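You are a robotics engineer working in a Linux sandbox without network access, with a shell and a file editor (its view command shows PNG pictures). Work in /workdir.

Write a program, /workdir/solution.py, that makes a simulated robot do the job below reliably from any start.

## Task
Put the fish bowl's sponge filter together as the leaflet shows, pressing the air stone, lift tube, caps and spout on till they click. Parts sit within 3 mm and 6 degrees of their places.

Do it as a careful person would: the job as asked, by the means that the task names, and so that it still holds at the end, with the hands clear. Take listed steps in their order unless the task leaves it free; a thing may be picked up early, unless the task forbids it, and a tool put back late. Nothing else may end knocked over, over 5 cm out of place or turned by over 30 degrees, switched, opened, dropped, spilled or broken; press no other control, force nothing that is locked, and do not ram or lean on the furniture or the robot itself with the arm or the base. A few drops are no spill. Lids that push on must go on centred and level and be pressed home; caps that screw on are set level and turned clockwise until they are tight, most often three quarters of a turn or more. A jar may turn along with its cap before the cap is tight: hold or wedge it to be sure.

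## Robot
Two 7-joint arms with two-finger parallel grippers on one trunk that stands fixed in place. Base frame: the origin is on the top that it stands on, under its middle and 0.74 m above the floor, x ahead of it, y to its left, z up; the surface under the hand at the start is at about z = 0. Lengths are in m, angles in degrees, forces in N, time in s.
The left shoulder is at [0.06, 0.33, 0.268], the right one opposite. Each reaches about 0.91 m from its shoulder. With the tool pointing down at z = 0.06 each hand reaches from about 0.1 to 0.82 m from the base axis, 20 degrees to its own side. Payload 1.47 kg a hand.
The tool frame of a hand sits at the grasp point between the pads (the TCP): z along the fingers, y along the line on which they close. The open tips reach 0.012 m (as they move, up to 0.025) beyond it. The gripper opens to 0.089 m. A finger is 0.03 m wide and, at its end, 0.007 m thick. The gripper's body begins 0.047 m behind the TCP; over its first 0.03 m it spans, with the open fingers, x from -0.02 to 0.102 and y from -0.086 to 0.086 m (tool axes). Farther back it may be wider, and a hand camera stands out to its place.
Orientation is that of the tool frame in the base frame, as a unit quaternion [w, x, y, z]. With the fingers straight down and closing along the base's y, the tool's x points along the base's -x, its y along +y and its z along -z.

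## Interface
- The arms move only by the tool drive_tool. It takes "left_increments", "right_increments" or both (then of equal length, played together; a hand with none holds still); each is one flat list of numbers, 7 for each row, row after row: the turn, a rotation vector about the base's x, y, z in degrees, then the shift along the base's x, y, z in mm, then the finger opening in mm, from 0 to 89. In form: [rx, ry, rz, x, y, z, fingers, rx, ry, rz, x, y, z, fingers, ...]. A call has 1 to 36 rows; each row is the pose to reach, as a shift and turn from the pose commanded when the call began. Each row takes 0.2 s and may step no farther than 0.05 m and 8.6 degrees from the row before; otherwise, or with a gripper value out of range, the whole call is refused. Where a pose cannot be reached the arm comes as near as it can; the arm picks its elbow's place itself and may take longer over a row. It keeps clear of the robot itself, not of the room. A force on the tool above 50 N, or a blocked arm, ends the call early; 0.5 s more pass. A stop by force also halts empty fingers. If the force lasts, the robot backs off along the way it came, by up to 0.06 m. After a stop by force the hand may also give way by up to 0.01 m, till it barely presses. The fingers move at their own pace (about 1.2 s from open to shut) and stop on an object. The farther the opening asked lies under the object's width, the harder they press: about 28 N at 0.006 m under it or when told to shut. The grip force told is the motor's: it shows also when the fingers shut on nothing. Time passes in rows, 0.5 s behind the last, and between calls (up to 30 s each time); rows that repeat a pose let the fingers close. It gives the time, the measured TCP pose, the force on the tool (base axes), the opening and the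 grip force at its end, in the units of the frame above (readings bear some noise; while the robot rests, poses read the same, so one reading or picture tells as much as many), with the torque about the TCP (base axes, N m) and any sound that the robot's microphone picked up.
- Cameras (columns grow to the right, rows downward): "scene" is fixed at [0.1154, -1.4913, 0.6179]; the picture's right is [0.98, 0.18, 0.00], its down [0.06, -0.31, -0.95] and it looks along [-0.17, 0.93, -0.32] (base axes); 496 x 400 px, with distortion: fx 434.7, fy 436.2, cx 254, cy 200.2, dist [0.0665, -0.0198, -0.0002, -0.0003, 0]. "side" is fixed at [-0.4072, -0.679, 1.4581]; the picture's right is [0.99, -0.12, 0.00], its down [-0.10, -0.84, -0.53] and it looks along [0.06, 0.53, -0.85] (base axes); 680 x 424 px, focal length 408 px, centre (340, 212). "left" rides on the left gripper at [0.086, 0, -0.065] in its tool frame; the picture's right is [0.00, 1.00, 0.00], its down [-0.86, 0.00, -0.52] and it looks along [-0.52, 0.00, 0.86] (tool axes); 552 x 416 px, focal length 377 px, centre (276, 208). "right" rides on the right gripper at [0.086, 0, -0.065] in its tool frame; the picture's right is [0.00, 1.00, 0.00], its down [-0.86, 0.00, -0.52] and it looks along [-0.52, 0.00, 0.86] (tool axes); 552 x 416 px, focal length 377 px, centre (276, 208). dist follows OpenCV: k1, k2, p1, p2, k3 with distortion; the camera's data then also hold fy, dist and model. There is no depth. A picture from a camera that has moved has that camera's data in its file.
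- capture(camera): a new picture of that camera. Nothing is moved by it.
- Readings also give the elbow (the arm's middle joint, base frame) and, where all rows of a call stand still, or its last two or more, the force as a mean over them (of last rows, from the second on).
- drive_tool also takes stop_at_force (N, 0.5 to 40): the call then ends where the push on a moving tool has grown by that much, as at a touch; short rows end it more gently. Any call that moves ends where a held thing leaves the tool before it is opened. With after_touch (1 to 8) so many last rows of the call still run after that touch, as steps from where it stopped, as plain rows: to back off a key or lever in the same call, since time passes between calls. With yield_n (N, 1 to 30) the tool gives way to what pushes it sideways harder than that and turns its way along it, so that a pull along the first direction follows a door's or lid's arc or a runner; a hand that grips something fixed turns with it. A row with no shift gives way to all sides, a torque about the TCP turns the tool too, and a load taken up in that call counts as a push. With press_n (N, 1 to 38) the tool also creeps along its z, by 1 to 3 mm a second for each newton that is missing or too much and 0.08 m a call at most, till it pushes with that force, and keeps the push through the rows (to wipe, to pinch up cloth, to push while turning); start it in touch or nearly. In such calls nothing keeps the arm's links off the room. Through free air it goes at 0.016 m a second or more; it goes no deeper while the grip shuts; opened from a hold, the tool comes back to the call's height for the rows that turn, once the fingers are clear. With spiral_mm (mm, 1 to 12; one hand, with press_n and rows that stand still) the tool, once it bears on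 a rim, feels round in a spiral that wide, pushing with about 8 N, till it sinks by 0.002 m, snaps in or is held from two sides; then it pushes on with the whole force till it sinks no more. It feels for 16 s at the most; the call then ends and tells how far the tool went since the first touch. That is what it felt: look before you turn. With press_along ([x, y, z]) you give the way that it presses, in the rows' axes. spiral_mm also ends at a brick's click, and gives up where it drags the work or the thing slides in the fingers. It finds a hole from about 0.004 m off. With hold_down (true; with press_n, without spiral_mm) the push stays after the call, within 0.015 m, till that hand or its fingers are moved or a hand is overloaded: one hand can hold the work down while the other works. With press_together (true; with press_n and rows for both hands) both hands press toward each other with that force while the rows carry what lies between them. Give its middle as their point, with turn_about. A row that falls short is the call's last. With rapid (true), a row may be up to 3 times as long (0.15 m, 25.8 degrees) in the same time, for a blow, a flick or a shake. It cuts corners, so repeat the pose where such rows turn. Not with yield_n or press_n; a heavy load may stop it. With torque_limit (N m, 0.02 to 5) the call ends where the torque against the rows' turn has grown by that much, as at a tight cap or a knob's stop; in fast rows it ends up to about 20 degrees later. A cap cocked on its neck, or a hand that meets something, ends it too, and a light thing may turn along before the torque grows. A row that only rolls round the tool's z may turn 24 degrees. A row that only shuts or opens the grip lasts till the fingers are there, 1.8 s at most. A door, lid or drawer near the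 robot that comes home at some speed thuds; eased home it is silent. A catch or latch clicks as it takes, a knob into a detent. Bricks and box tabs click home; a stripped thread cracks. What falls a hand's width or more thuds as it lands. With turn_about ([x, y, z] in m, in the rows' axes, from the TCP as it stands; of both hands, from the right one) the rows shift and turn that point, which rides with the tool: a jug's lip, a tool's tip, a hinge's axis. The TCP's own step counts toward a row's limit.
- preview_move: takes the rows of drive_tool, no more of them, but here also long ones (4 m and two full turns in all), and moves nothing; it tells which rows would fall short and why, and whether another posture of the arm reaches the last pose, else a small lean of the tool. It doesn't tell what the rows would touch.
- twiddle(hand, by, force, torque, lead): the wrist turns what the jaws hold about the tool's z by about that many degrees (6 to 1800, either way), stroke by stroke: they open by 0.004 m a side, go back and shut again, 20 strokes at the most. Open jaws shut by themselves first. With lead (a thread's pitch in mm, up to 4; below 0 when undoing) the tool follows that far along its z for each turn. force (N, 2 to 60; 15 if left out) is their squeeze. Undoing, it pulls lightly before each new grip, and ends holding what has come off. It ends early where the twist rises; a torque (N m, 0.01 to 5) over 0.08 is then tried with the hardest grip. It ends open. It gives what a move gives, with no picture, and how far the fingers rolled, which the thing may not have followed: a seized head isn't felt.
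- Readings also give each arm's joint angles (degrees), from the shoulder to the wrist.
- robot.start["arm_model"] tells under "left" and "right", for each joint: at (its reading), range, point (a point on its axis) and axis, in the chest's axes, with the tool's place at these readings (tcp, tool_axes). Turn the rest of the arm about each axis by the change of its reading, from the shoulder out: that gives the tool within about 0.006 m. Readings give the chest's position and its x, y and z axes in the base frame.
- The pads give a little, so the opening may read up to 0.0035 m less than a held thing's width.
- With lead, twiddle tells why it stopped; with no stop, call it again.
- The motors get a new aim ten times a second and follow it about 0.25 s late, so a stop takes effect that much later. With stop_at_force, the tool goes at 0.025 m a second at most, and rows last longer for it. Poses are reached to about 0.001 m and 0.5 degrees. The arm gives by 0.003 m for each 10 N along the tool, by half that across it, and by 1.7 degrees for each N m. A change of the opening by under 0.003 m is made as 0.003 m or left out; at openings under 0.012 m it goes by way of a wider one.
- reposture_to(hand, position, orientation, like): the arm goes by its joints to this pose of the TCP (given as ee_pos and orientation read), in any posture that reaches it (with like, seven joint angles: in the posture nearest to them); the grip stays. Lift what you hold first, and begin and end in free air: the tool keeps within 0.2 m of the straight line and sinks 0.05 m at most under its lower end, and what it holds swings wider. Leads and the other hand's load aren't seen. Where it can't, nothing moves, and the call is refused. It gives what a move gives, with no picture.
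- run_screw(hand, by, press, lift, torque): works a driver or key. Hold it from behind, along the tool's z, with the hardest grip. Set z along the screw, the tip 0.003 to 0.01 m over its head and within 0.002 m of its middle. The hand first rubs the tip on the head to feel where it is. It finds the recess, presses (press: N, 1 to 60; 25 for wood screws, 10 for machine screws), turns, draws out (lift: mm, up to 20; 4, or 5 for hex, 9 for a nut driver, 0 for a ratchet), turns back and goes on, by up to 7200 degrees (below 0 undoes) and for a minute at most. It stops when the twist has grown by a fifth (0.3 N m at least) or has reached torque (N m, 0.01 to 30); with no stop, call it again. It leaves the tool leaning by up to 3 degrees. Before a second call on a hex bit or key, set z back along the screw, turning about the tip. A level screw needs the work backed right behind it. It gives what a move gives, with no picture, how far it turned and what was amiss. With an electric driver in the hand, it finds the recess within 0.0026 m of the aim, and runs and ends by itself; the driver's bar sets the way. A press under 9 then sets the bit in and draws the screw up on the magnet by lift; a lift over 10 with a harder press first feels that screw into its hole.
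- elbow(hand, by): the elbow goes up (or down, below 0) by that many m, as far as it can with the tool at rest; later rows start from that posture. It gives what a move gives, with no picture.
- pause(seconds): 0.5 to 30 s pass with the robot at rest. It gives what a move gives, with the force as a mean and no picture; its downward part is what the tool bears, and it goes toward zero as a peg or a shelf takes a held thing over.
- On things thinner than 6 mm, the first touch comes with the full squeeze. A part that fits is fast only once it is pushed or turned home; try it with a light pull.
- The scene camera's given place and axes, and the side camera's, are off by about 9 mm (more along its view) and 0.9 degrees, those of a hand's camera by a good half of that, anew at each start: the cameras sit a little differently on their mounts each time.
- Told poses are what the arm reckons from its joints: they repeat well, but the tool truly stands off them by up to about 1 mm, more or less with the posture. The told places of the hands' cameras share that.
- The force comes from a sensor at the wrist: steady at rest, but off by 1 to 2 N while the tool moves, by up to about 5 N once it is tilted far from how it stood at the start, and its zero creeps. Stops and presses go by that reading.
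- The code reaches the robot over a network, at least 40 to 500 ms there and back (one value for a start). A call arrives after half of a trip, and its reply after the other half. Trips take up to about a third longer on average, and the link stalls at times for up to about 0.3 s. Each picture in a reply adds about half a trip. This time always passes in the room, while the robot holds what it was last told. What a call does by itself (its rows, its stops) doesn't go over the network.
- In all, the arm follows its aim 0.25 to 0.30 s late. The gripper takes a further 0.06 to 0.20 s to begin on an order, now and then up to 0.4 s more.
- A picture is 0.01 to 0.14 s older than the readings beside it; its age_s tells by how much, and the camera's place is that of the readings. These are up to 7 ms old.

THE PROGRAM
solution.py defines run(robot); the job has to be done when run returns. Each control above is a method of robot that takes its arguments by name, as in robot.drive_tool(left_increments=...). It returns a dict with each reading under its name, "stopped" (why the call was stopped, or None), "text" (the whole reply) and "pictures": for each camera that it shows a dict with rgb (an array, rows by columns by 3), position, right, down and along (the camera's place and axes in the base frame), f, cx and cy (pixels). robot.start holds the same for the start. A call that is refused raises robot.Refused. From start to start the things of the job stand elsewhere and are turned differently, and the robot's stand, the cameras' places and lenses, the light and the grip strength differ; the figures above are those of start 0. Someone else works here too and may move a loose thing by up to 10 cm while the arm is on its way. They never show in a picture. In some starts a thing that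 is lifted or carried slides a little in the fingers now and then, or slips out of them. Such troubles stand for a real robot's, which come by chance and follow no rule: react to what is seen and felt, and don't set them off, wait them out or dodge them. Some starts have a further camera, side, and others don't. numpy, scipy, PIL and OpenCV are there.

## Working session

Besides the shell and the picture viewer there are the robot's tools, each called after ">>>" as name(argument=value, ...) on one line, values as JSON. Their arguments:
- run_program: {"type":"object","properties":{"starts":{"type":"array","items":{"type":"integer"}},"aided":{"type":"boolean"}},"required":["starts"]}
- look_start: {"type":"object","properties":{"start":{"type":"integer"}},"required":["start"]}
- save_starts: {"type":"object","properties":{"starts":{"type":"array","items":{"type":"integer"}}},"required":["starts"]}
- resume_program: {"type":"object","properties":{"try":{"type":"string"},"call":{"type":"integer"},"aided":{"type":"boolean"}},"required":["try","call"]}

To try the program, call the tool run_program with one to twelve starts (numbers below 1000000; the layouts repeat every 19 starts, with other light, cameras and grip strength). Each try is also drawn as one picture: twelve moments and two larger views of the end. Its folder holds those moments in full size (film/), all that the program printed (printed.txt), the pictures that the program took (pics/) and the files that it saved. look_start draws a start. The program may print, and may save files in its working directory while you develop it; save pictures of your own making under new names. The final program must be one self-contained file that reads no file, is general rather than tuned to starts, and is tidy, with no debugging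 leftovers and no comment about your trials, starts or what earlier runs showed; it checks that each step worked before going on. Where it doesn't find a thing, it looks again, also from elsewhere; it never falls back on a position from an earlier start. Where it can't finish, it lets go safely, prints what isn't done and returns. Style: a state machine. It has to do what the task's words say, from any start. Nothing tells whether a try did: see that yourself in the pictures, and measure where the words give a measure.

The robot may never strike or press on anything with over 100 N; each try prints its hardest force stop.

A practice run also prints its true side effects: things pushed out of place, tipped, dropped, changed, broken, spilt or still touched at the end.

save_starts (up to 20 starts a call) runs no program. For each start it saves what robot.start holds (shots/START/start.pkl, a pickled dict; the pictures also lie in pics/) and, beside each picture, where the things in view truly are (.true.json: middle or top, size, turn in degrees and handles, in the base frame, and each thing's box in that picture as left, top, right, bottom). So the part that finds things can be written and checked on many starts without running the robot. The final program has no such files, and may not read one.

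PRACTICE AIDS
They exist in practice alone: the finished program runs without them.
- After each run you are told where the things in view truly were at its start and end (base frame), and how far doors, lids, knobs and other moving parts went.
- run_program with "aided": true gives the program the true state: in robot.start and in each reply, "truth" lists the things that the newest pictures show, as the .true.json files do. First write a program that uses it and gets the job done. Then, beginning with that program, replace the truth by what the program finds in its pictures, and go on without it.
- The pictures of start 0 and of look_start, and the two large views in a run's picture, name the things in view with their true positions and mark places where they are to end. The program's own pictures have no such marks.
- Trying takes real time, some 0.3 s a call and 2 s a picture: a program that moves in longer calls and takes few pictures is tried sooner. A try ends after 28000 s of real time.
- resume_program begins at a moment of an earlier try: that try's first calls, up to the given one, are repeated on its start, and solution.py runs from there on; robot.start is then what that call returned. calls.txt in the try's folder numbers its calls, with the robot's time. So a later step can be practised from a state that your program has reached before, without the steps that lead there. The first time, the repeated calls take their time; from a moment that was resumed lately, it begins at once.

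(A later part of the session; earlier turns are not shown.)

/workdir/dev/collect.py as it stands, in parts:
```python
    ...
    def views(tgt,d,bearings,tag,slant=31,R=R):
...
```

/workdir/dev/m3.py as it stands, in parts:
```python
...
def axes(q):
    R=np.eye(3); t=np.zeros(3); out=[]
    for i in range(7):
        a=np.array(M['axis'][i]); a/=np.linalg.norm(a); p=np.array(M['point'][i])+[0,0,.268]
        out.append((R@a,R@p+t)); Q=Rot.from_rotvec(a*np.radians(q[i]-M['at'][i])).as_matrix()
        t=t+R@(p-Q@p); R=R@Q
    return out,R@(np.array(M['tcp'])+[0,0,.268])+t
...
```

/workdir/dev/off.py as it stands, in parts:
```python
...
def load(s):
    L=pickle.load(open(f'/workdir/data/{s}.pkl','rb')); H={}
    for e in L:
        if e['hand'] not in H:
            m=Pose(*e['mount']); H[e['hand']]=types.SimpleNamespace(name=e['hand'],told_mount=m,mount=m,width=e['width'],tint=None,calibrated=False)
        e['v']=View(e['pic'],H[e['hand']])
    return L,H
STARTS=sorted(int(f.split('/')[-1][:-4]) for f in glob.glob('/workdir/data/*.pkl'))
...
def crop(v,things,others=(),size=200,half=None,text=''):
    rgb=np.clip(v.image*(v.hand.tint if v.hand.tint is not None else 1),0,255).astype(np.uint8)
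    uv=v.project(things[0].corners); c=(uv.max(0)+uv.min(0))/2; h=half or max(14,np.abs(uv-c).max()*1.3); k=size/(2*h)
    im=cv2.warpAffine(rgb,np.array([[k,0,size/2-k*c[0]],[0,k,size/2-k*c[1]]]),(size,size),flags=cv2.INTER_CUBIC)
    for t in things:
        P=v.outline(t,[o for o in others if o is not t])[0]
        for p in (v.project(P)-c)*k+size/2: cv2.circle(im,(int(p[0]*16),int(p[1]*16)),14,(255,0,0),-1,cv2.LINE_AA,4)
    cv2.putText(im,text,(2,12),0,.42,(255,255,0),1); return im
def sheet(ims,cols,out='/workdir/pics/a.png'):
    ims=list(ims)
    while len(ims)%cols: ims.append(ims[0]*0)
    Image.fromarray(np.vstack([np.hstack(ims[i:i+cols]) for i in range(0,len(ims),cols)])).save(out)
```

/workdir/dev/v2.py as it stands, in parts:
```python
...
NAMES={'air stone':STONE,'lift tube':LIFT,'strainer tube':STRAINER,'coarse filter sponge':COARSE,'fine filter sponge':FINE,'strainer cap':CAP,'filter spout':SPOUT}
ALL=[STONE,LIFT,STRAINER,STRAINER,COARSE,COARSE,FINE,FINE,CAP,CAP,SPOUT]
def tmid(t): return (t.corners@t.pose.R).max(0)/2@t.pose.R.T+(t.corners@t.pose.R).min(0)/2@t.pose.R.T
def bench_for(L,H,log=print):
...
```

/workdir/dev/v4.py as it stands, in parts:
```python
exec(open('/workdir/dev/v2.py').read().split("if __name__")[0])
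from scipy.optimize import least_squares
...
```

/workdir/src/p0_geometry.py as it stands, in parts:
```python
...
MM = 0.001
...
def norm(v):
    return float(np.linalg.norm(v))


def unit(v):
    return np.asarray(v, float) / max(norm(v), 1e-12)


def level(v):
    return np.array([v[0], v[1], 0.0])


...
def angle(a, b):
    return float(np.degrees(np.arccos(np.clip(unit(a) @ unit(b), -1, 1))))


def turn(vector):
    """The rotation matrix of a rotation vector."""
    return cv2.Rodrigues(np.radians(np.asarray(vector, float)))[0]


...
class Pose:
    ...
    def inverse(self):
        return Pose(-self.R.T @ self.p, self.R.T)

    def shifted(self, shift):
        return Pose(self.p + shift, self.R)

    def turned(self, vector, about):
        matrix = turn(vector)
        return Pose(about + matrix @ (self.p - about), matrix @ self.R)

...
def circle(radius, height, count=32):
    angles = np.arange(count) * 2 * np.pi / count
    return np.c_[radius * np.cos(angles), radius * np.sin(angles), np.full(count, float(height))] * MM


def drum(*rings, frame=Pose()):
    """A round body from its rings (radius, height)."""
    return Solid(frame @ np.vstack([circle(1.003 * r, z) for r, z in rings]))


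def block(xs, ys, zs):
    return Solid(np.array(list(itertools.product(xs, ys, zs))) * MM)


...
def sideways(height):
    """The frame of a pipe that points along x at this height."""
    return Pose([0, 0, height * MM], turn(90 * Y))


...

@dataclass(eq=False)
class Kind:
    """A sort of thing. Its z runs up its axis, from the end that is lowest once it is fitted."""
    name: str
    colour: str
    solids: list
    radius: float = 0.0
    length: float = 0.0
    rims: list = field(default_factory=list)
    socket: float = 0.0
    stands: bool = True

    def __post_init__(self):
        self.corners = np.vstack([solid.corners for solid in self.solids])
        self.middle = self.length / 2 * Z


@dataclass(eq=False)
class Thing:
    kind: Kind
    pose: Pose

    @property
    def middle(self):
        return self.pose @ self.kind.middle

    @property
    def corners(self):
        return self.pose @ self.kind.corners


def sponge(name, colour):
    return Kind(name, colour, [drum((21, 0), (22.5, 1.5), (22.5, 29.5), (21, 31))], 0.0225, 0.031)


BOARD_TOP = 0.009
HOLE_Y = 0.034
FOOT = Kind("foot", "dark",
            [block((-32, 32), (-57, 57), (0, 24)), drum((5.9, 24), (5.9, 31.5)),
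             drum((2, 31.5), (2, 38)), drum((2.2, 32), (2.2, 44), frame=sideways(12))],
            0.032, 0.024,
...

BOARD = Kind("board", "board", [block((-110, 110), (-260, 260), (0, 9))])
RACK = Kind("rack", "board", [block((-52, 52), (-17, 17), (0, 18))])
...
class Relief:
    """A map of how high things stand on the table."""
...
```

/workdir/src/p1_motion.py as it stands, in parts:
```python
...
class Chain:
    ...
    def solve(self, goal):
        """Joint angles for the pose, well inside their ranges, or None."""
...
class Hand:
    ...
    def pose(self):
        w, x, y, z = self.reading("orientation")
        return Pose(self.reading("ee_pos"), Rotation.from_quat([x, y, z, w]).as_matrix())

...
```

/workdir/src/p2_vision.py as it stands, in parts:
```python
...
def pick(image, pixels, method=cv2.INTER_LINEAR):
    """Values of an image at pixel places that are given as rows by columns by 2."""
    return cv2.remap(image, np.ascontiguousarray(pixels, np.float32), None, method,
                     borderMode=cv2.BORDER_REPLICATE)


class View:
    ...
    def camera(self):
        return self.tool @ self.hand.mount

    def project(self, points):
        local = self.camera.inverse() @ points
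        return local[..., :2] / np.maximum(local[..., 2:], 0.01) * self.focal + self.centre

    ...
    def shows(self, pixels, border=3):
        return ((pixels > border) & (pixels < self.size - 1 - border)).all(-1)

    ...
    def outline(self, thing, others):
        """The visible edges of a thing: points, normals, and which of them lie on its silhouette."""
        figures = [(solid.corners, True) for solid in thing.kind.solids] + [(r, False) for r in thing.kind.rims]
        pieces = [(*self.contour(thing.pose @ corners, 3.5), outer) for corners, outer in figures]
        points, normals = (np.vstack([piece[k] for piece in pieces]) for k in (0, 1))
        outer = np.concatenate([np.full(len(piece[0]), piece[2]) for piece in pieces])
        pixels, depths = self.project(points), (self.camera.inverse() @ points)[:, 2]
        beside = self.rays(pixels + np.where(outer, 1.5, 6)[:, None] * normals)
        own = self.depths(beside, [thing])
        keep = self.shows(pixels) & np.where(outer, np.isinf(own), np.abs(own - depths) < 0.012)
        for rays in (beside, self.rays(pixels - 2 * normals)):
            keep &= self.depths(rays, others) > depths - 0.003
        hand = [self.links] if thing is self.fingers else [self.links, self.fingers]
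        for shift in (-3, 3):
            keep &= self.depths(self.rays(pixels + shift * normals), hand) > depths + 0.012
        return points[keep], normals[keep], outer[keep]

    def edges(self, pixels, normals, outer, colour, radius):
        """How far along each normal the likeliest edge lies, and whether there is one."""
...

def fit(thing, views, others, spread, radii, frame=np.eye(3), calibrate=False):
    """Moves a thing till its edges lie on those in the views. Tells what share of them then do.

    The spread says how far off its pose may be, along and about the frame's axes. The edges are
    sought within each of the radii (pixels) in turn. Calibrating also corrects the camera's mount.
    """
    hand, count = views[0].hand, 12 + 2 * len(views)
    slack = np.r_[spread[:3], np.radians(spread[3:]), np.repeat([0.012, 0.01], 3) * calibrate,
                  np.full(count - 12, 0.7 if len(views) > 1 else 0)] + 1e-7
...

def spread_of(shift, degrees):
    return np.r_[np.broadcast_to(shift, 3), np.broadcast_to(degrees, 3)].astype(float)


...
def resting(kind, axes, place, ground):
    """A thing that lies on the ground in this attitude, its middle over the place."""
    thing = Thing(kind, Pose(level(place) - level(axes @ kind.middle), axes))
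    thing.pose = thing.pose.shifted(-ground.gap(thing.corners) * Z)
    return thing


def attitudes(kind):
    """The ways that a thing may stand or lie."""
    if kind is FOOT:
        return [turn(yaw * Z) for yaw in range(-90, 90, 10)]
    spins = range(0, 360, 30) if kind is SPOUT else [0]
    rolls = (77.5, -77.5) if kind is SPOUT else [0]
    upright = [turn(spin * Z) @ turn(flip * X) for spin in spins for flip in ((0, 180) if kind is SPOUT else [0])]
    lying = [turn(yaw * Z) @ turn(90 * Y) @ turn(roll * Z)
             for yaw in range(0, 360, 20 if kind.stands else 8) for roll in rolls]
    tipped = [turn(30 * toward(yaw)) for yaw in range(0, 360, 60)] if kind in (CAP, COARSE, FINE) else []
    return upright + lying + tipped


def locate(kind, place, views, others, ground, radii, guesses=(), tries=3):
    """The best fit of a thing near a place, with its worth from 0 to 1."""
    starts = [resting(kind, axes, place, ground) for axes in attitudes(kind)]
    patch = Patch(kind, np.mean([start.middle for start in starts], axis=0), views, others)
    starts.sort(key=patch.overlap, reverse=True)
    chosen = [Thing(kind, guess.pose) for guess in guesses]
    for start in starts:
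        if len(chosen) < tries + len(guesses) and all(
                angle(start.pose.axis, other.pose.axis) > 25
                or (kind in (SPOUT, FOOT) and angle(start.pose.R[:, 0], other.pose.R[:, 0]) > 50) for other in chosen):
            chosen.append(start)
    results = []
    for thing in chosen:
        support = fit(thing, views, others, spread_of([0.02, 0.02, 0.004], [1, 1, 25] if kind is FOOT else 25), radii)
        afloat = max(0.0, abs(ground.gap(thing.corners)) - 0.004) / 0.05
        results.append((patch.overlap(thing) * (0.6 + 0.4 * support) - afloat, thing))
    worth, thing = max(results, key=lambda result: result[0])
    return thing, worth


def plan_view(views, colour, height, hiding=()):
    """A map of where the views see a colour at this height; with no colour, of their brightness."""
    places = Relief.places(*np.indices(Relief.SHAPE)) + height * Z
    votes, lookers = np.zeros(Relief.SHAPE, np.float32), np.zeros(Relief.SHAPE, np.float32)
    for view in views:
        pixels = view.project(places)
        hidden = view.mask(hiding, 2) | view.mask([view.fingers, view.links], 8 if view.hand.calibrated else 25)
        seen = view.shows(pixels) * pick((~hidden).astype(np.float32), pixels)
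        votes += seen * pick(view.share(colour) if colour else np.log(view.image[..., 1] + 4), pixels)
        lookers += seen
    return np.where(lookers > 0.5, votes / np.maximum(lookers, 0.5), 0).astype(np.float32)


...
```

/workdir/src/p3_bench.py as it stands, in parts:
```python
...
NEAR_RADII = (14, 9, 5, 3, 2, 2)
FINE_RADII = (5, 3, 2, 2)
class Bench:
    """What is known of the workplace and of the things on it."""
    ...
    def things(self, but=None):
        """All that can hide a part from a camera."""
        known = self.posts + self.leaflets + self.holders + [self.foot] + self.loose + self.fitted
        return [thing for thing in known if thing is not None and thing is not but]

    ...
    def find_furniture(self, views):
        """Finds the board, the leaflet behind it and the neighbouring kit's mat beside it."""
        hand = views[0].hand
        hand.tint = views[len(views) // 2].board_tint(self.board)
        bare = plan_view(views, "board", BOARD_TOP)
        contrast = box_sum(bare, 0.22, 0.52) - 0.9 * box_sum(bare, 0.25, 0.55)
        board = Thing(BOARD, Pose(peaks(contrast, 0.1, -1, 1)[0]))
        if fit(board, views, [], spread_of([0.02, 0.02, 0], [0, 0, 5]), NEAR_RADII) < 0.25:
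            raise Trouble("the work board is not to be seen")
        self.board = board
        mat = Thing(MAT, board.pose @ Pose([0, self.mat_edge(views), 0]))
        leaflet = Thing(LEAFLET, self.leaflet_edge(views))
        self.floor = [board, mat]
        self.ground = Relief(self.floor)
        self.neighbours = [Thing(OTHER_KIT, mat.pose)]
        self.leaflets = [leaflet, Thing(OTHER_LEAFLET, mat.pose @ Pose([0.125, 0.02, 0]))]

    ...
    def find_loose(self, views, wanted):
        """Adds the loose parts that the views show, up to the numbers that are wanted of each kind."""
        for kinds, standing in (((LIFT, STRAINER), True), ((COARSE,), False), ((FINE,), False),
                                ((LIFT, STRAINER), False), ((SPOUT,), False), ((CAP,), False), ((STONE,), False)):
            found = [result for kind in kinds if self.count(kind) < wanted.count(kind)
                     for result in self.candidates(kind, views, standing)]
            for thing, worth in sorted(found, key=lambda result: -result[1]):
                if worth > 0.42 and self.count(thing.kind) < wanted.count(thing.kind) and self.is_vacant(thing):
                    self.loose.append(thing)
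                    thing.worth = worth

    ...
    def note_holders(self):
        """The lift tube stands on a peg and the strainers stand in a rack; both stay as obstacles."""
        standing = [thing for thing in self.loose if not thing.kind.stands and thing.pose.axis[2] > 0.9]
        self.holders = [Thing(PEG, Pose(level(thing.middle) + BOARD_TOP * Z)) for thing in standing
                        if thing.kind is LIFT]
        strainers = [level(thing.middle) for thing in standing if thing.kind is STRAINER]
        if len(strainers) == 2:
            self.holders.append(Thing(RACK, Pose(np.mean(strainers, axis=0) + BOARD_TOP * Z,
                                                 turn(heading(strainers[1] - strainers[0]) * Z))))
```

View /workdir/pics/a.png

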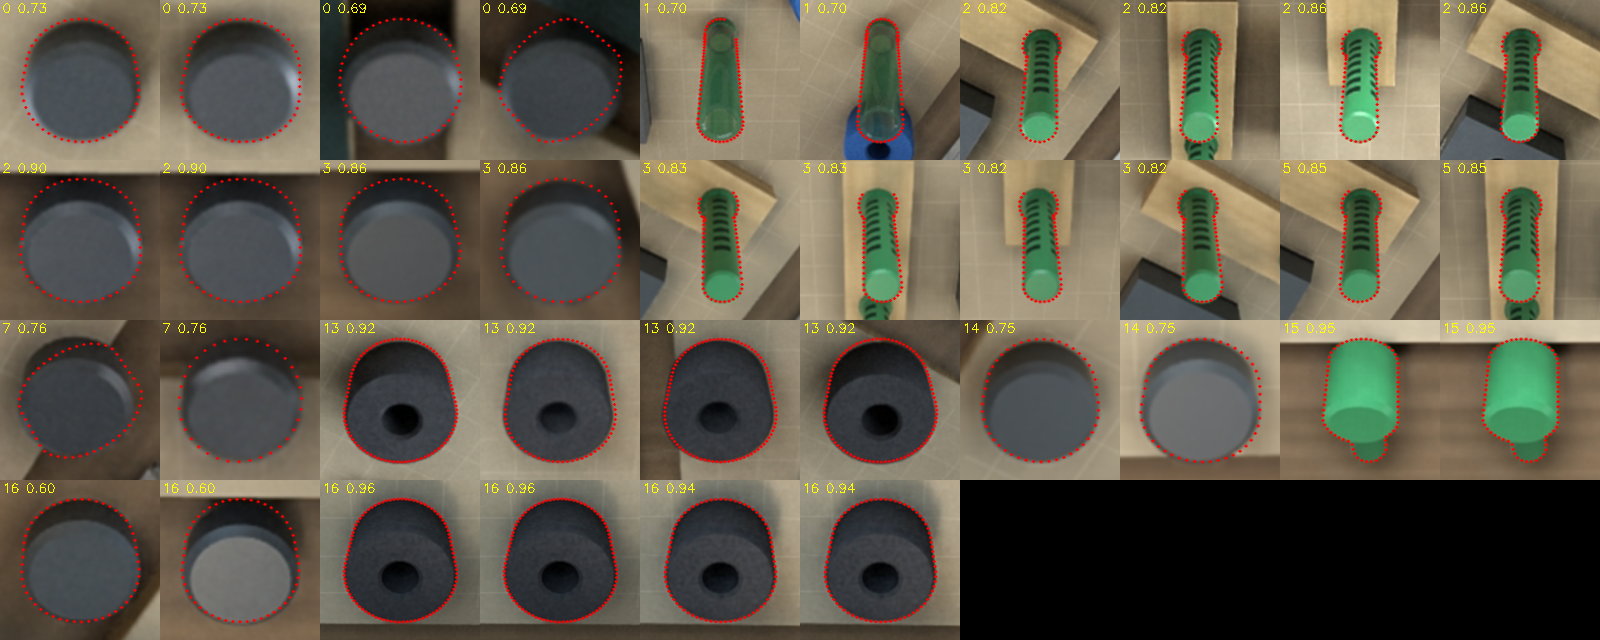

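```bash
cd /workdir && python3 - <<'E'
p='src/p0_geometry.py'; s=open(p).read()
a=s.index('@dataclass(eq=False)\nclass Kind'); b=s.index('BOARD = Kind')
s=s[:a]+'''@dataclass(eq=False)
class Kind:
    """A sort of thing. Its z runs up its axis, from the end that is lowest once it is fitted.

    Rims are edges on its end faces, the socket is the radius of the hole in its lower end, and
    the bite is how far down from its upper end the fingers take it.
    """
    name: str
    colour: str
    solids: list
    radius: float = 0.0
    length: float = 0.0
    rims: list = field(default_factory=list)
    socket: float = 0.0
    bite: float = 0.0
    squeeze: float = 0.007
    stands: bool = True
    clicks: bool = False

    def __post_init__(self):
        self.corners = np.vstack([solid.corners for solid in self.solids])
        self.middle = self.length / 2 * Z


@dataclass(eq=False)
class Thing:
    kind: Kind
    pose: Pose

    @property
    def middle(self):
        return self.pose @ self.kind.middle

    @property
    def corners(self):
        return self.pose @ self.kind.corners

    @property
    def tilt(self):
        return angle(self.pose.axis, Z)

    def flipped(self):
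        """The same thing, end for end."""
        return Thing(self.kind, self.pose.turned(180 * self.pose.R[:, 0], self.middle))


def sponge(name, colour, squeeze):
    return Kind(name, colour, [drum((21, 0), (22.5, 1.5), (22.5, 29.5), (21, 31))], 0.0225, 0.031,
                rims=[circle(7.3, 31), circle(7.3, 0)], bite=0.014, squeeze=squeeze)


BOARD_TOP = 0.009
HOLE_Y = 0.034
NOZZLE_LENGTH, NOZZLE_HEIGHT, NOZZLE_RADIUS = 0.030, 0.018, 0.0065
FOOT = Kind("foot", "dark",
            [block((-32, 32), (-57, 57), (0, 24)), drum((5.9, 24), (5.9, 31.5)),
             drum((2, 31.5), (2, 38)), drum((2.2, 32), (2.2, 44), frame=sideways(12))],
            0.032, 0.024,
            rims=[circle(7.1, 24) + side * HOLE_Y * Y for side in (-1, 1)]
            + [np.array(list(itertools.product((-32, 32), (-57, 57), [24]))) * MM])
STONE = Kind("air stone", "pale", [drum((5, 0), (5, 21.5), (4, 22.5))], 0.005, 0.0225,
             socket=0.0022, bite=0.013, stands=False, clicks=True)
LIFT = Kind("lift tube", "clear", [drum((9.2, 8), (9.2, 98)), drum((9.5, 0), (9.5, 8))], 0.0092, 0.098,
            bite=0.03, stands=False, clicks=True)
STRAINER = Kind("strainer tube", "green",
                [drum((7, 20), (7, 91)), drum((9.5, 18), (9.5, 20)), drum((6.7, 0), (6.7, 18))], 0.007, 0.091,
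                bite=0.03, stands=False)
COARSE = sponge("coarse sponge", "dark", 0.006)
FINE = sponge("fine sponge", "blue", 0.012)
CAP = Kind("cap", "dark", [drum((13.4, 0), (13.4, 11.3), (11.7, 13))], 0.0134, 0.013,
           rims=[circle(11.7, 13), circle(7.1, 0)], socket=0.007, bite=0.0115, clicks=True)
SPOUT = Kind("spout", "green",
             [drum((12.8, 0), (12.8, 26.2), (11, 28)), drum((6.5, 11), (6.5, 30), frame=sideways(18))],
             0.0128, 0.028, rims=[circle(11, 28), circle(9.2, 0)], socket=0.009, bite=0.022, clicks=True)
TUBES = (LIFT, STRAINER)
SPONGES = (COARSE, FINE)

'''+s[b:]
open(p,'w').write(s)

p='src/p2_vision.py'; s=open(p).read()
s=s.replace('''        figures = [(solid.corners, True) for solid in thing.kind.solids] + [(r, False) for r in thing.kind.rims]
''','''        eye = thing.pose.inverse() @ self.camera.p
        figures = [(solid.corners, True) for solid in thing.kind.solids]
        figures += [(rim, False) for rim in thing.kind.rims
                    if unit(eye - rim.mean(0))[2] * np.sign(rim[0, 2] - thing.kind.length / 2) > 0.3]
''')
s=s.replace('''np.where(outer, np.isinf(own), np.abs(own - depths) < 0.012)''','''np.where(outer, np.isinf(own), np.abs(own - depths) < 0.008)''')
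s=s.replace("np.where(outer, 1.5, 6)[:, None]","np.where(outer, 1.5, 3)[:, None]")
a=s.index('def fit('); b=s.index('def spread_of')
s=s[:a]+'''def fit(things, views, others, spread, radii, frame=np.eye(3), calibrate=False):
    """Moves things as one till their edges lie on those in the views. Tells what share then do.

    The spread says how far off their pose may be, along and about the frame's axes. The edges are
    sought within each of the radii (pixels) in turn. Calibrating also corrects the camera's mount,
    with the fingers as a further mark.
    """
    hand, count = views[0].hand, 12 + 2 * len(views)
    slack = np.r_[spread[:3], np.radians(spread[3:]), np.repeat([0.012, 0.01], 3) * calibrate,
                  np.full(count - 12, 0.7 if len(views) > 1 else 0)] + 1e-7
    total, support = np.zeros(count), 0.0
    for radius in radii:
        slopes, misses, seen, pivot = [], [], 0, things[0].middle
        for k, view in enumerate(views):
            for figure in things + [view.fingers] * calibrate:
                moves = figure is not view.fingers
                hiding = [other for other in others + things if other is not figure] * moves
                points, normals, outer = view.outline(figure, hiding)
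                if len(points) < 5:
                    continue
                pixels = view.project(points) + total[12 + 2 * k:14 + 2 * k] * moves
                miss, found = view.edges(pixels, normals, outer, figure.kind.colour, radius)
                found &= outer | (radius < 10)
                local = view.camera.inverse() @ points
                pull = np.c_[normals, -(normals * local[:, :2]).sum(1) / local[:, 2]] * view.focal / local[:, 2:]
                push = pull @ view.camera.R.T * moves
                rows = np.zeros((len(points), count))
                rows[:, :12] = np.c_[push @ frame, np.cross(points - pivot, push) @ frame,
                                     -pull, -np.cross(local, pull)]
                rows[:, 12 + 2 * k:14 + 2 * k] = normals * moves
                slopes.append(rows[found] * slack)
                misses.append(miss[found])
                seen += len(points)
        if not slopes:
            return 0.0
        slopes, misses, step = np.vstack(slopes), np.concatenate(misses), np.zeros(count)
        for width in (0.7 * radius, 0.4 * radius, 0.3 * radius):
            weighted = slopes.T / (1 + ((misses - slopes @ step) / width) ** 2) / max(1.0, width) ** 2
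            step = np.linalg.solve(weighted @ slopes + np.eye(count), weighted @ misses - total / slack)
        support = float((np.abs(misses - slopes @ step) < 0.9).sum() / seen)
        step *= slack
        total += step
        for thing in things:
            thing.pose = thing.pose.turned(frame @ np.degrees(step[3:6]), pivot).shifted(frame @ step[:3])
        if calibrate:
            hand.mount = hand.mount @ Pose(step[6:9], turn(np.degrees(step[9:12])))
    return support


'''+s[b:]
s=s.replace("support = fit(thing, views, others, spread_of([0.02, 0.02, 0.004], [1, 1, 25] if kind is FOOT else 25), radii)","support = fit([thing], views, others, spread_of([0.02, 0.02, 0.004], [1, 1, 25] if kind is FOOT else 25), radii)")
s=s.replace("range(0, 360, 20 if kind.stands else 8)","range(0, 360, 8 if kind in TUBES else 20)")
s=s.replace('''def plan_view(''','''def hollowness(thing, views):
    """How much darker than its margin the middle of a thing's lower end looks; None if it isn't seen."""
    kind, values = thing.kind, []
    for view in views:
        facing = -unit(view.camera.p - thing.pose.p) @ thing.pose.axis
        middle, margin = (view.project(thing.pose @ circle(radius / MM, 0, 12))
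                          for radius in (0.4 * kind.socket, (kind.socket + kind.radius) / 2))
        if facing > 0.3 and view.shows(margin).all():
            light = [np.median(pick(view.image, pixels[None])[0].sum(1)) + 10 for pixels in (middle, margin)]
            values.append((np.log(light[1] / light[0]), facing))
    return float(np.average([v[0] for v in values], weights=[v[1] for v in values])) if values else None


def plan_view(''')
open(p,'w').write(s)
p='src/p3_bench.py'; s=open(p).read()
s=s.replace("fit(board, views","fit([board], views").replace("if not thing.kind.stands and","if thing.kind in TUBES and").replace("((LIFT, STRAINER), True)","(TUBES, True)").replace("((LIFT, STRAINER), False)","(TUBES, False)")
open(p,'w').write(s)
p='dev/v2.py'; s=open(p).read(); s=s.replace("fit(f,F","fit([f],F"); open(p,'w').write(s)
E
cat > dev/mkbench.py <<'E'
# caches benches (survey + calibration) for offline work
exec(open('/workdir/dev/v2.py').read().split("if __name__")[0])
out={}
for s in STARTS:
    L,H=load(s); print(s,end=' '); b,V,T=bench_for(L,H); b.find_loose(V,ALL); b.note_holders(); print(len(b.loose),flush=True)
    pk=lambda ts:[(t.kind.name,t.pose.p,t.pose.R) for t in ts]
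    out[s]=dict(floor=pk(b.floor),leaflets=pk(b.leaflets),neighbours=pk(b.neighbours),holders=pk(b.holders),foot=pk([b.foot]),loose=pk(b.loose),H={n:(h.mount.p,h.mount.R,h.tint) for n,h in H.items()})
pickle.dump(out,open('/workdir/data/benches.pk','wb'))
E
cat >> dev/off.py <<'E'
KINDS={k.name:k for k in list(globals().values()) if isinstance(k,Kind)}
def cached(s):
    c=pickle.load(open('/workdir/data/benches.pk','rb'))[s]; L,H=load(s); up=lambda ts:[Thing(KINDS[n],Pose(p,R)) for n,p,R in ts]
    b=Bench([types.SimpleNamespace(chain=types.SimpleNamespace(shoulder=np.array([.06,y,.268]))) for y in(.33,-.33)])
    for k in('floor','leaflets','neighbours','holders','loose'): setattr(b,k,up(c[k]))
    b.foot=up(c['foot'])[0]; b.board=b.floor[0]; b.ground=Relief(b.floor)
    for n,h in H.items(): h.mount=Pose(*c['H'][n][:2]); h.tint=c['H'][n][2]; h.calibrated=True
    return L,H,b
E
time python3 dev/mkbench.py
cat > dev/v5.py <<'E'
exec(open('/workdir/dev/v2.py').read().split("if __name__")[0])
import collections
ims=[]; E=collections.defaultdict(list)
for s in map(int,sys.argv[1:]) if sys.argv[1:] else STARTS:
    L,H,b=cached(s)
    tags=collections.defaultdict(list)
    for e in L:
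        if e['tag'] not in('survey','foot'): tags[e['tag'],e['hand']].append(e)
    for (tag,hn),es in tags.items():
        name=tag.rsplit(' ',1)[0]; kind=NAMES[name]; vs=[e['v'] for e in es][:2]
        c=vs[0].camera@[0,0,.19]; ts=[t for t in es[0]['truth'] if t['name']==name]
        if not ts: continue
        t=min(ts,key=lambda t:norm(level(t['centre']-c)))
        g=min([x for x in b.loose if x.kind is kind],key=lambda x:norm(x.middle-t['centre']))
        t0=time.time(); th,w=locate(kind,g.middle,vs,b.things(g),b.ground,NEAR_RADII,[g]); dt=time.time()-t0
        e=(tmid(th)-t['centre'])/MM; tl=angle(th.pose.axis,Z); tl2=min(tl,180-tl); tt=min(t['tilt'],180-t['tilt'])
        E[name].append([*e,tl2-tt,w,dt])
        ex=''
        if kind.socket:
            va=[e['v'] for e in es]
            if len(va)>2: fit([th],va,b.things(g),spread_of(.002,10),FINE_RADII)
            ex=[None if x is None else round(x,2) for x in (hollowness(th,va),hollowness(th.flipped(),va))]
            E['h'+name+str(int(tt>60))].append(ex)
        bad=norm(e)>4 or abs(tl2-tt)>4 or w<.65
        if bad: print(s,name,hn[0],len(vs),e.round(1),'tilt %.0f/%d w%.2f'%(tl,t['tilt'],w),ex)
        if bad: ims+=[crop(v,[th],b.things(g),160,text=f'{s} {w:.2f}') for v in (vs*2)[:2]]
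for k,v in E.items(): print(k,len(v),*([v] if k[0]=='h' else [np.mean(v,0).round(1),np.std(v,0).round(1)]))
if ims: sheet(ims[:60],10)
E
time python3 dev/v5.py
```

```text
0 r 0.80 e[-1.3 -0.8] d[-0.  1. 13.] l 0.80 e[-1.3 -0.4] d[ 6.  3. -2.] 11
1 r 0.79 e[-1.9  0.6] d[ 1. -0.  6.] l 0.80 e[-2.1 -0.1] d[ 7.  6. -4.] 11
2 r 0.93 e[ 0.9 -2.1] d[ 2. -6. -9.] l 0.87 e[ 0.8 -0.5] d[ 2. -1.  4.] 11
3 r 0.88 e[1.1 1.4] d[-7. -2.  9.] l 0.84 e[0.3 1.9] d[-7.  0.  5.] 11
4 r 0.95 e[1.2 0.7] d[-4. -0. -9.] l 0.89 e[0.5 1.3] d[-5. -1.  2.] 11
5 r 0.90 e[ 0.6 -1.9] d[3. 1. 3.] l 0.89 e[ 0.7 -0.3] d[4. 1. 3.] 11
6 r 0.90 e[ 1.1 -0.7] d[7. 5. 2.] l 0.92 e[1.2 0.7] d[  7.  -2. -12.] 11
7 r 0.78 e[-1.7  0. ] d[0. 4. 3.] l 0.85 e[-1.9  0.9] d[ 4. -0.  1.] 11
8 r 0.88 e[1.3 0.3] d[ 7. -4.  0.] l 0.91 e[0.9 1.2] d[ 6.  1. -2.] 11
9 r 0.87 e[1.6 0.8] d[-0.  0. -0.] l 0.85 e[0.9 2.1] d[-0. -2.  3.] 11
10 r 0.82 e[0.4 0.4] d[-2.  1.  1.] l 0.90 e[0.  1.4] d[-2.  1. -8.] 11
12 r 0.91 e[0.4 0.6] d[-1.  6. -1.] l 0.92 e[0.2 2.3] d[-7. -3. -7.] 11
13 r 0.86 e[0.6 1.6] d[-12.   2.   7.] l 0.80 e[0.  2.2] d[-3.  5.  6.] 11
14 r 0.88 e[-1.   0.1] d[-6.  8. -7.] l 0.81 e[-0.7  0.8] d[ 1.  3. 12.] 11
15 r 0.78 e[-1.4 -1.9] d[ 3. -6.  5.] l 0.84 e[-0.5 -0.9] d[ 3.  2. -4.] 11
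16 r 0.80 e[-1.  -1.6] d[2. 6. 8.] l 0.84 e[-0.3 -1.2] d[2. 1. 6.] 11
17 r 0.83 e[-0.3 -1.1] d[5. 0. 3.] l 0.82 e[ 1.2 -0.6] d[ 0. -1.  3.] 11
0 strainer cap r 2 [-0.7  0.  -0.2] tilt 11/0 w0.64 [None, -0.04]
3 fine filter sponge r 1 [ 0.8  1.9 -1.2] tilt 10/14 w0.89 
4 strainer cap r 2 [ 1.2  0.8 -0.7] tilt 11/0 w0.71 [None, -0.01]
5 strainer cap r 2 [ 0.7 -1.3 -1.2] tilt 12/0 w0.70 [None, -0.02]
6 fine filter sponge r 2 [ 0.9 -0.5  0.4] tilt 91/15 w0.69 
16 strainer cap r 2 [-0.3 -0.7 -1.3] tilt 10/0 w0.54 [None, -0.04]
17 strainer cap r 2 [-0.7 -0.2 -0.1] tilt 13/0 w0.70 [None, -0.02]
fine filter sponge 35 [-0.2 -0.  -1.2  2.1  0.9  0.1] [ 1.1  1.2  0.5 12.4  0.   0. ]
strainer cap 35 [ 0.1  0.2 -0.6  2.9  0.8  0.1] [1.1 1.1 0.6 3.7 0.1 0. ]
hstrainer cap0 35 [[None, -0.0], [None, -0.04], [None, 0.0], [None, -0.01], [None, 0.0], [None, -0.01], [None, -0.01], [None, -0.01], [None, -0.01], [None, -0.01], [None, -0.01], [None, -0.02], [None, 0.02], [None, 0.0], [None, 0.0], [None, -0.01], [None, -0.01], [None, -0.0], [None, -0.01], [None, -0.01], [None, 0.01], [None, 0.01], [None, -0.01], [None, -0.02], [None, -0.02], [None, -0.01], [None, 0.0], [None, -0.01], [None, -0.0], [None, -0.0], [None, -0.0], [None, -0.04], [None, -0.01], [None, -0.02], [None, -0.01]]
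air stone 17 [ 0.  -0.1  0.6 -1.   0.8  0.1] [1.  1.2 0.9 0.9 0.  0. ]
hair stone1 17 [[0.52, 0.09], [0.05, 0.04], [0.01, 0.14], [0.01, 0.14], [0.05, 0.09], [0.15, 0.02], [0.08, 0.14], [-0.07, 0.05], [0.21, 0.1], [0.23, 0.16], [0.2, 0.07], [0.03, -0.21], [-0.02, 0.07], [-0.16, 0.12], [-0.06, 0.14], [0.32, 0.24], [0.14, 0.01]]
filter spout 19 [ 0.1  0.   0.7 -0.5  0.9  0.1] [1.  1.2 0.8 1.2 0.  0. ]
hfilter spout1 6 [[0.9, 0.17], [0.43, None], [0.38, None], [0.26, 0.11], [0.55, 0.1], [0.24, 0.06]]
lift tube 17 [-0.   0.2 -0.6  0.3  0.8  0.2] [0.9 1.2 0.8 0.2 0.  0. ]
strainer tube 32 [-0.1  0.1 -1.6  0.4  0.8  0.1] [1.1 1.1 0.9 0.2 0.  0. ]
coarse filter sponge 35 [-0.5 -0.2 -1.8  0.7  0.9  0.1] [1.1 1.2 0.5 1.3 0.  0. ]
hfilter spout0 13 [[None, -0.03], [None, 0.02], [None, -0.02], [None, -0.01], [None, -0.03], [None, -0.01], [None, 0.04], [None, -0.03], [None, -0.01], [None, 0.0], [None, 0.01], [None, -0.07], [None, -0.02]]
real	1m19.846s
user	1m20.584s
sys	0m1.884s

real	0m28.428s
user	0m28.059s
sys	0m0.403s
```

View /workdir/pics/a.png

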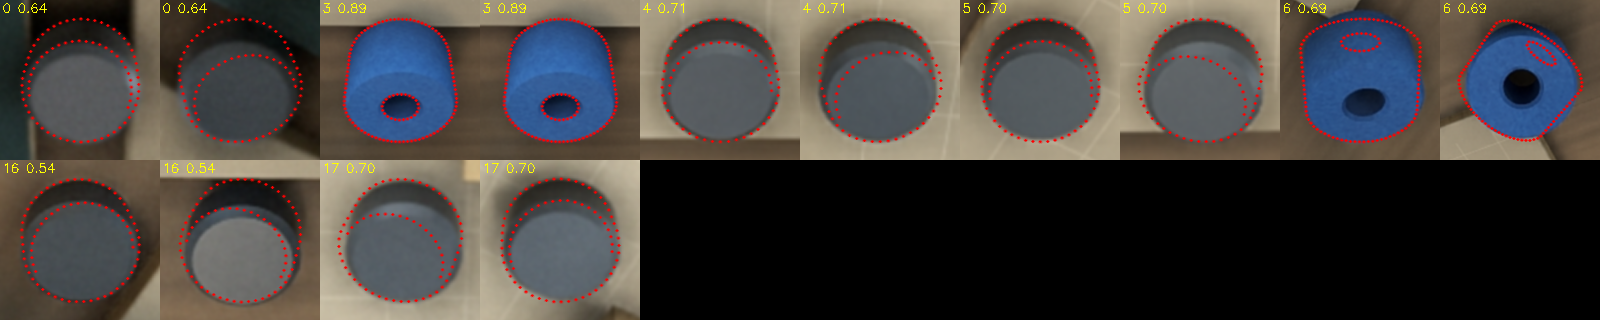

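```bash
cd /workdir && cat > dev/v6.py <<'E'
exec(open('/workdir/dev/v2.py').read().split("if __name__")[0])
ims=[]
for s in STARTS:
    L,H,b=cached(s); es=[e for e in L if e['tag'].startswith('air stone')]; es=[e for e in es if e['hand']==es[-1]['hand']]; vs=[e['v'] for e in es]
    g=[x for x in b.loose if x.kind is STONE][0]; th,w=locate(STONE,g.middle,vs,b.things(g),b.ground,NEAR_RADII,[g])
    for t in (th,th.flipped()):
        v=max(vs,key=lambda v:-unit(v.camera.p-t.pose.p)@t.pose.axis); f=-unit(v.camera.p-t.pose.p)@t.pose.axis
        h=hollowness(t,[v]); im=crop(v,[t],[],160,text=f'{s} f{f:.2f} h{h if h is None else round(h,2)}'); ims.append(im)
sheet(ims,10)
E
python3 dev/v6.py
```

```text
(no output)
```

View /workdir/pics/a.png

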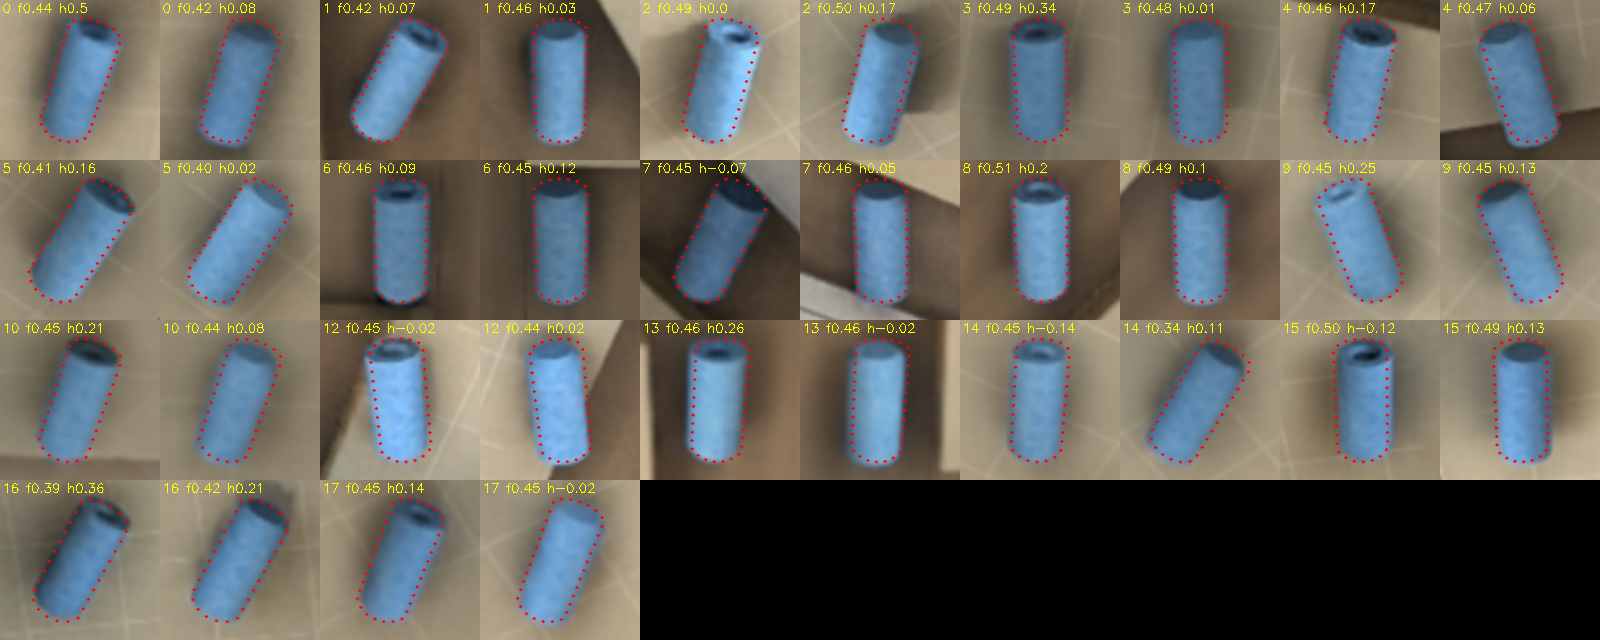

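```bash
cd /workdir && python3 - <<'E'
p='src/p2_vision.py'; s=open(p).read()
a=s.index('def hollowness'); b=s.index('def plan_view(')
s=s[:a]+'''def hollowness(thing, views):
    """How much darker than its margin the middle of a thing's lower end looks; None if it isn't seen."""
    kind, end = thing.kind, thing.pose
    view = max(views, key=lambda view: -unit(view.camera.p - end.p) @ end.axis)
    sight = unit(view.camera.p - end.p)
    if -sight @ end.axis < 0.3:
        return None
    across = unit(np.cross(end.axis, sight))
    middles = np.array([end.p + a * across + b * np.cross(end.axis, across)
                        for a in np.linspace(-0.0007, 0.0007, 5) for b in np.linspace(-0.0012, 0.0012, 5)])
    reach = 0.55 * kind.socket + 0.45 * kind.radius
    left, middle, right = (pick(view.image, view.project(middles + side * reach * across)[None])[0].sum(1) + 10
                           for side in (-1, 0, 1))
    return float(np.log(np.minimum(left, right) / middle).max())


'''+s[b:]
s=s.replace('''    chosen = [Thing(kind, guess.pose) for guess in guesses]
''','''    chosen = [Thing(kind, guess.pose) for guess in guesses]
    if guesses and kind.stands and kind is not SPOUT:
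        chosen.append(resting(kind, np.eye(3), place, ground))
''')
s=s.replace("len(chosen) < tries + len(guesses) and all(","len(chosen) < tries and all(").replace("guesses=(), tries=3):","guesses=(), tries=7):")
open(p,'w').write(s)
p='src/p0_geometry.py'; s=open(p).read()
s=s.replace("rims=[circle(11.7, 13), circle(7.1, 0)]","rims=[circle(13.4, 11.3), circle(7.1, 0)]").replace("rims=[circle(11, 28), circle(9.2, 0)]","rims=[circle(9.2, 0)]")
open(p,'w').write(s)
E
time python3 dev/v5.py | cut -c1-600
```

```text
0 strainer cap r 2 [-1.4  0.2 -0.3] tilt 19/0 w0.68 [None, -0.21]
3 fine filter sponge r 1 [ 0.8  1.9 -1.2] tilt 10/14 w0.89 
16 strainer cap r 2 [-0.6 -1.  -0.6] tilt 2/0 w0.62 [None, 0.03]
17 strainer cap r 2 [-0.7 -0.2 -0. ] tilt 12/0 w0.76 [None, -0.01]
fine filter sponge 35 [-0.2 -0.1 -1.2  0.1  0.9  0.2] [1.1 1.2 0.5 1.6 0.  0. ]
strainer cap 35 [ 0.   0.2 -0.7  1.5  0.8  0.2] [1.1 1.1 0.7 3.6 0.1 0. ]
hstrainer cap0 35 [[None, 0.02], [None, -0.21], [None, 0.01], [None, 0.01], [None, 0.0], [None, 0.01], [None, -0.03], [None, -0.03], [None, -0.0], [None, -0.0], [None, -0.0], [None, -0.03], [None, 0.04], [None, -0.01], [None, -0.02], [None, -0.02], [None, 0.01], [None, 0.01], [None, -0.06], [None, -0.01], [None, -0.01], [None, -0.03], [None, 0.0], [None, -0.0], [None, -0.03], [None, -0.01], [None, 0.02], [None, -0.03], [None, -0.03], [None, -0.01], [None, -0.02], [None, 0.03], [None, 0.01], [None, -0.01], [None, -0.06]]
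air stone 17 [ 0.  -0.1  0.6 -1.1  0.8  0.2] [1.  1.2 0.9 1.  0.  0. ]
hair stone1 17 [[0.64, 0.13], [0.35, 0.07], [0.68, 0.13], [0.03, 0.51], [0.14, 0.37], [0.19, 0.04], [0.58, 0.22], [-0.01, 0.08], [0.34, 0.3], [0.38, 0.19], [0.41, 0.05], [0.14, 0.17], [0.01, 0.41], [0.07, 0.25], [0.66, 0.05], [0.35, 0.25], [0.47, 0.02]]
filter spout 19 [ 0.1  0.1  0.7 -0.5  0.9  0.2] [1.  1.2 0.8 1.3 0.  0. ]
hfilter spout1 6 [[1.06, 0.04], [0.4, None], [0.4, None], [0.51, 0.1], [0.44, 0.08], [0.35, 0.14]]
lift tube 17 [-0.   0.2 -0.6  0.3  0.8  0.2] [0.9 1.2 0.8 0.2 0.  0. ]
strainer tube 32 [-0.1  0.1 -1.6  0.4  0.8  0.2] [1.1 1.1 0.9 0.2 0.  0. ]
coarse filter sponge 35 [-0.5 -0.2 -1.8  0.7  0.9  0.2] [1.1 1.2 0.5 1.3 0.  0. ]
hfilter spout0 13 [[None, 0.0], [None, 0.05], [None, 0.01], [None, -0.0], [None, -0.04], [None, -0.03], [None, 0.03], [None, -0.04], [None, -0.01], [None, 0.05], [None, 0.03], [None, 0.0], [None, 0.02]]
real	0m43.980s
user	0m43.308s
sys	0m0.385s
```

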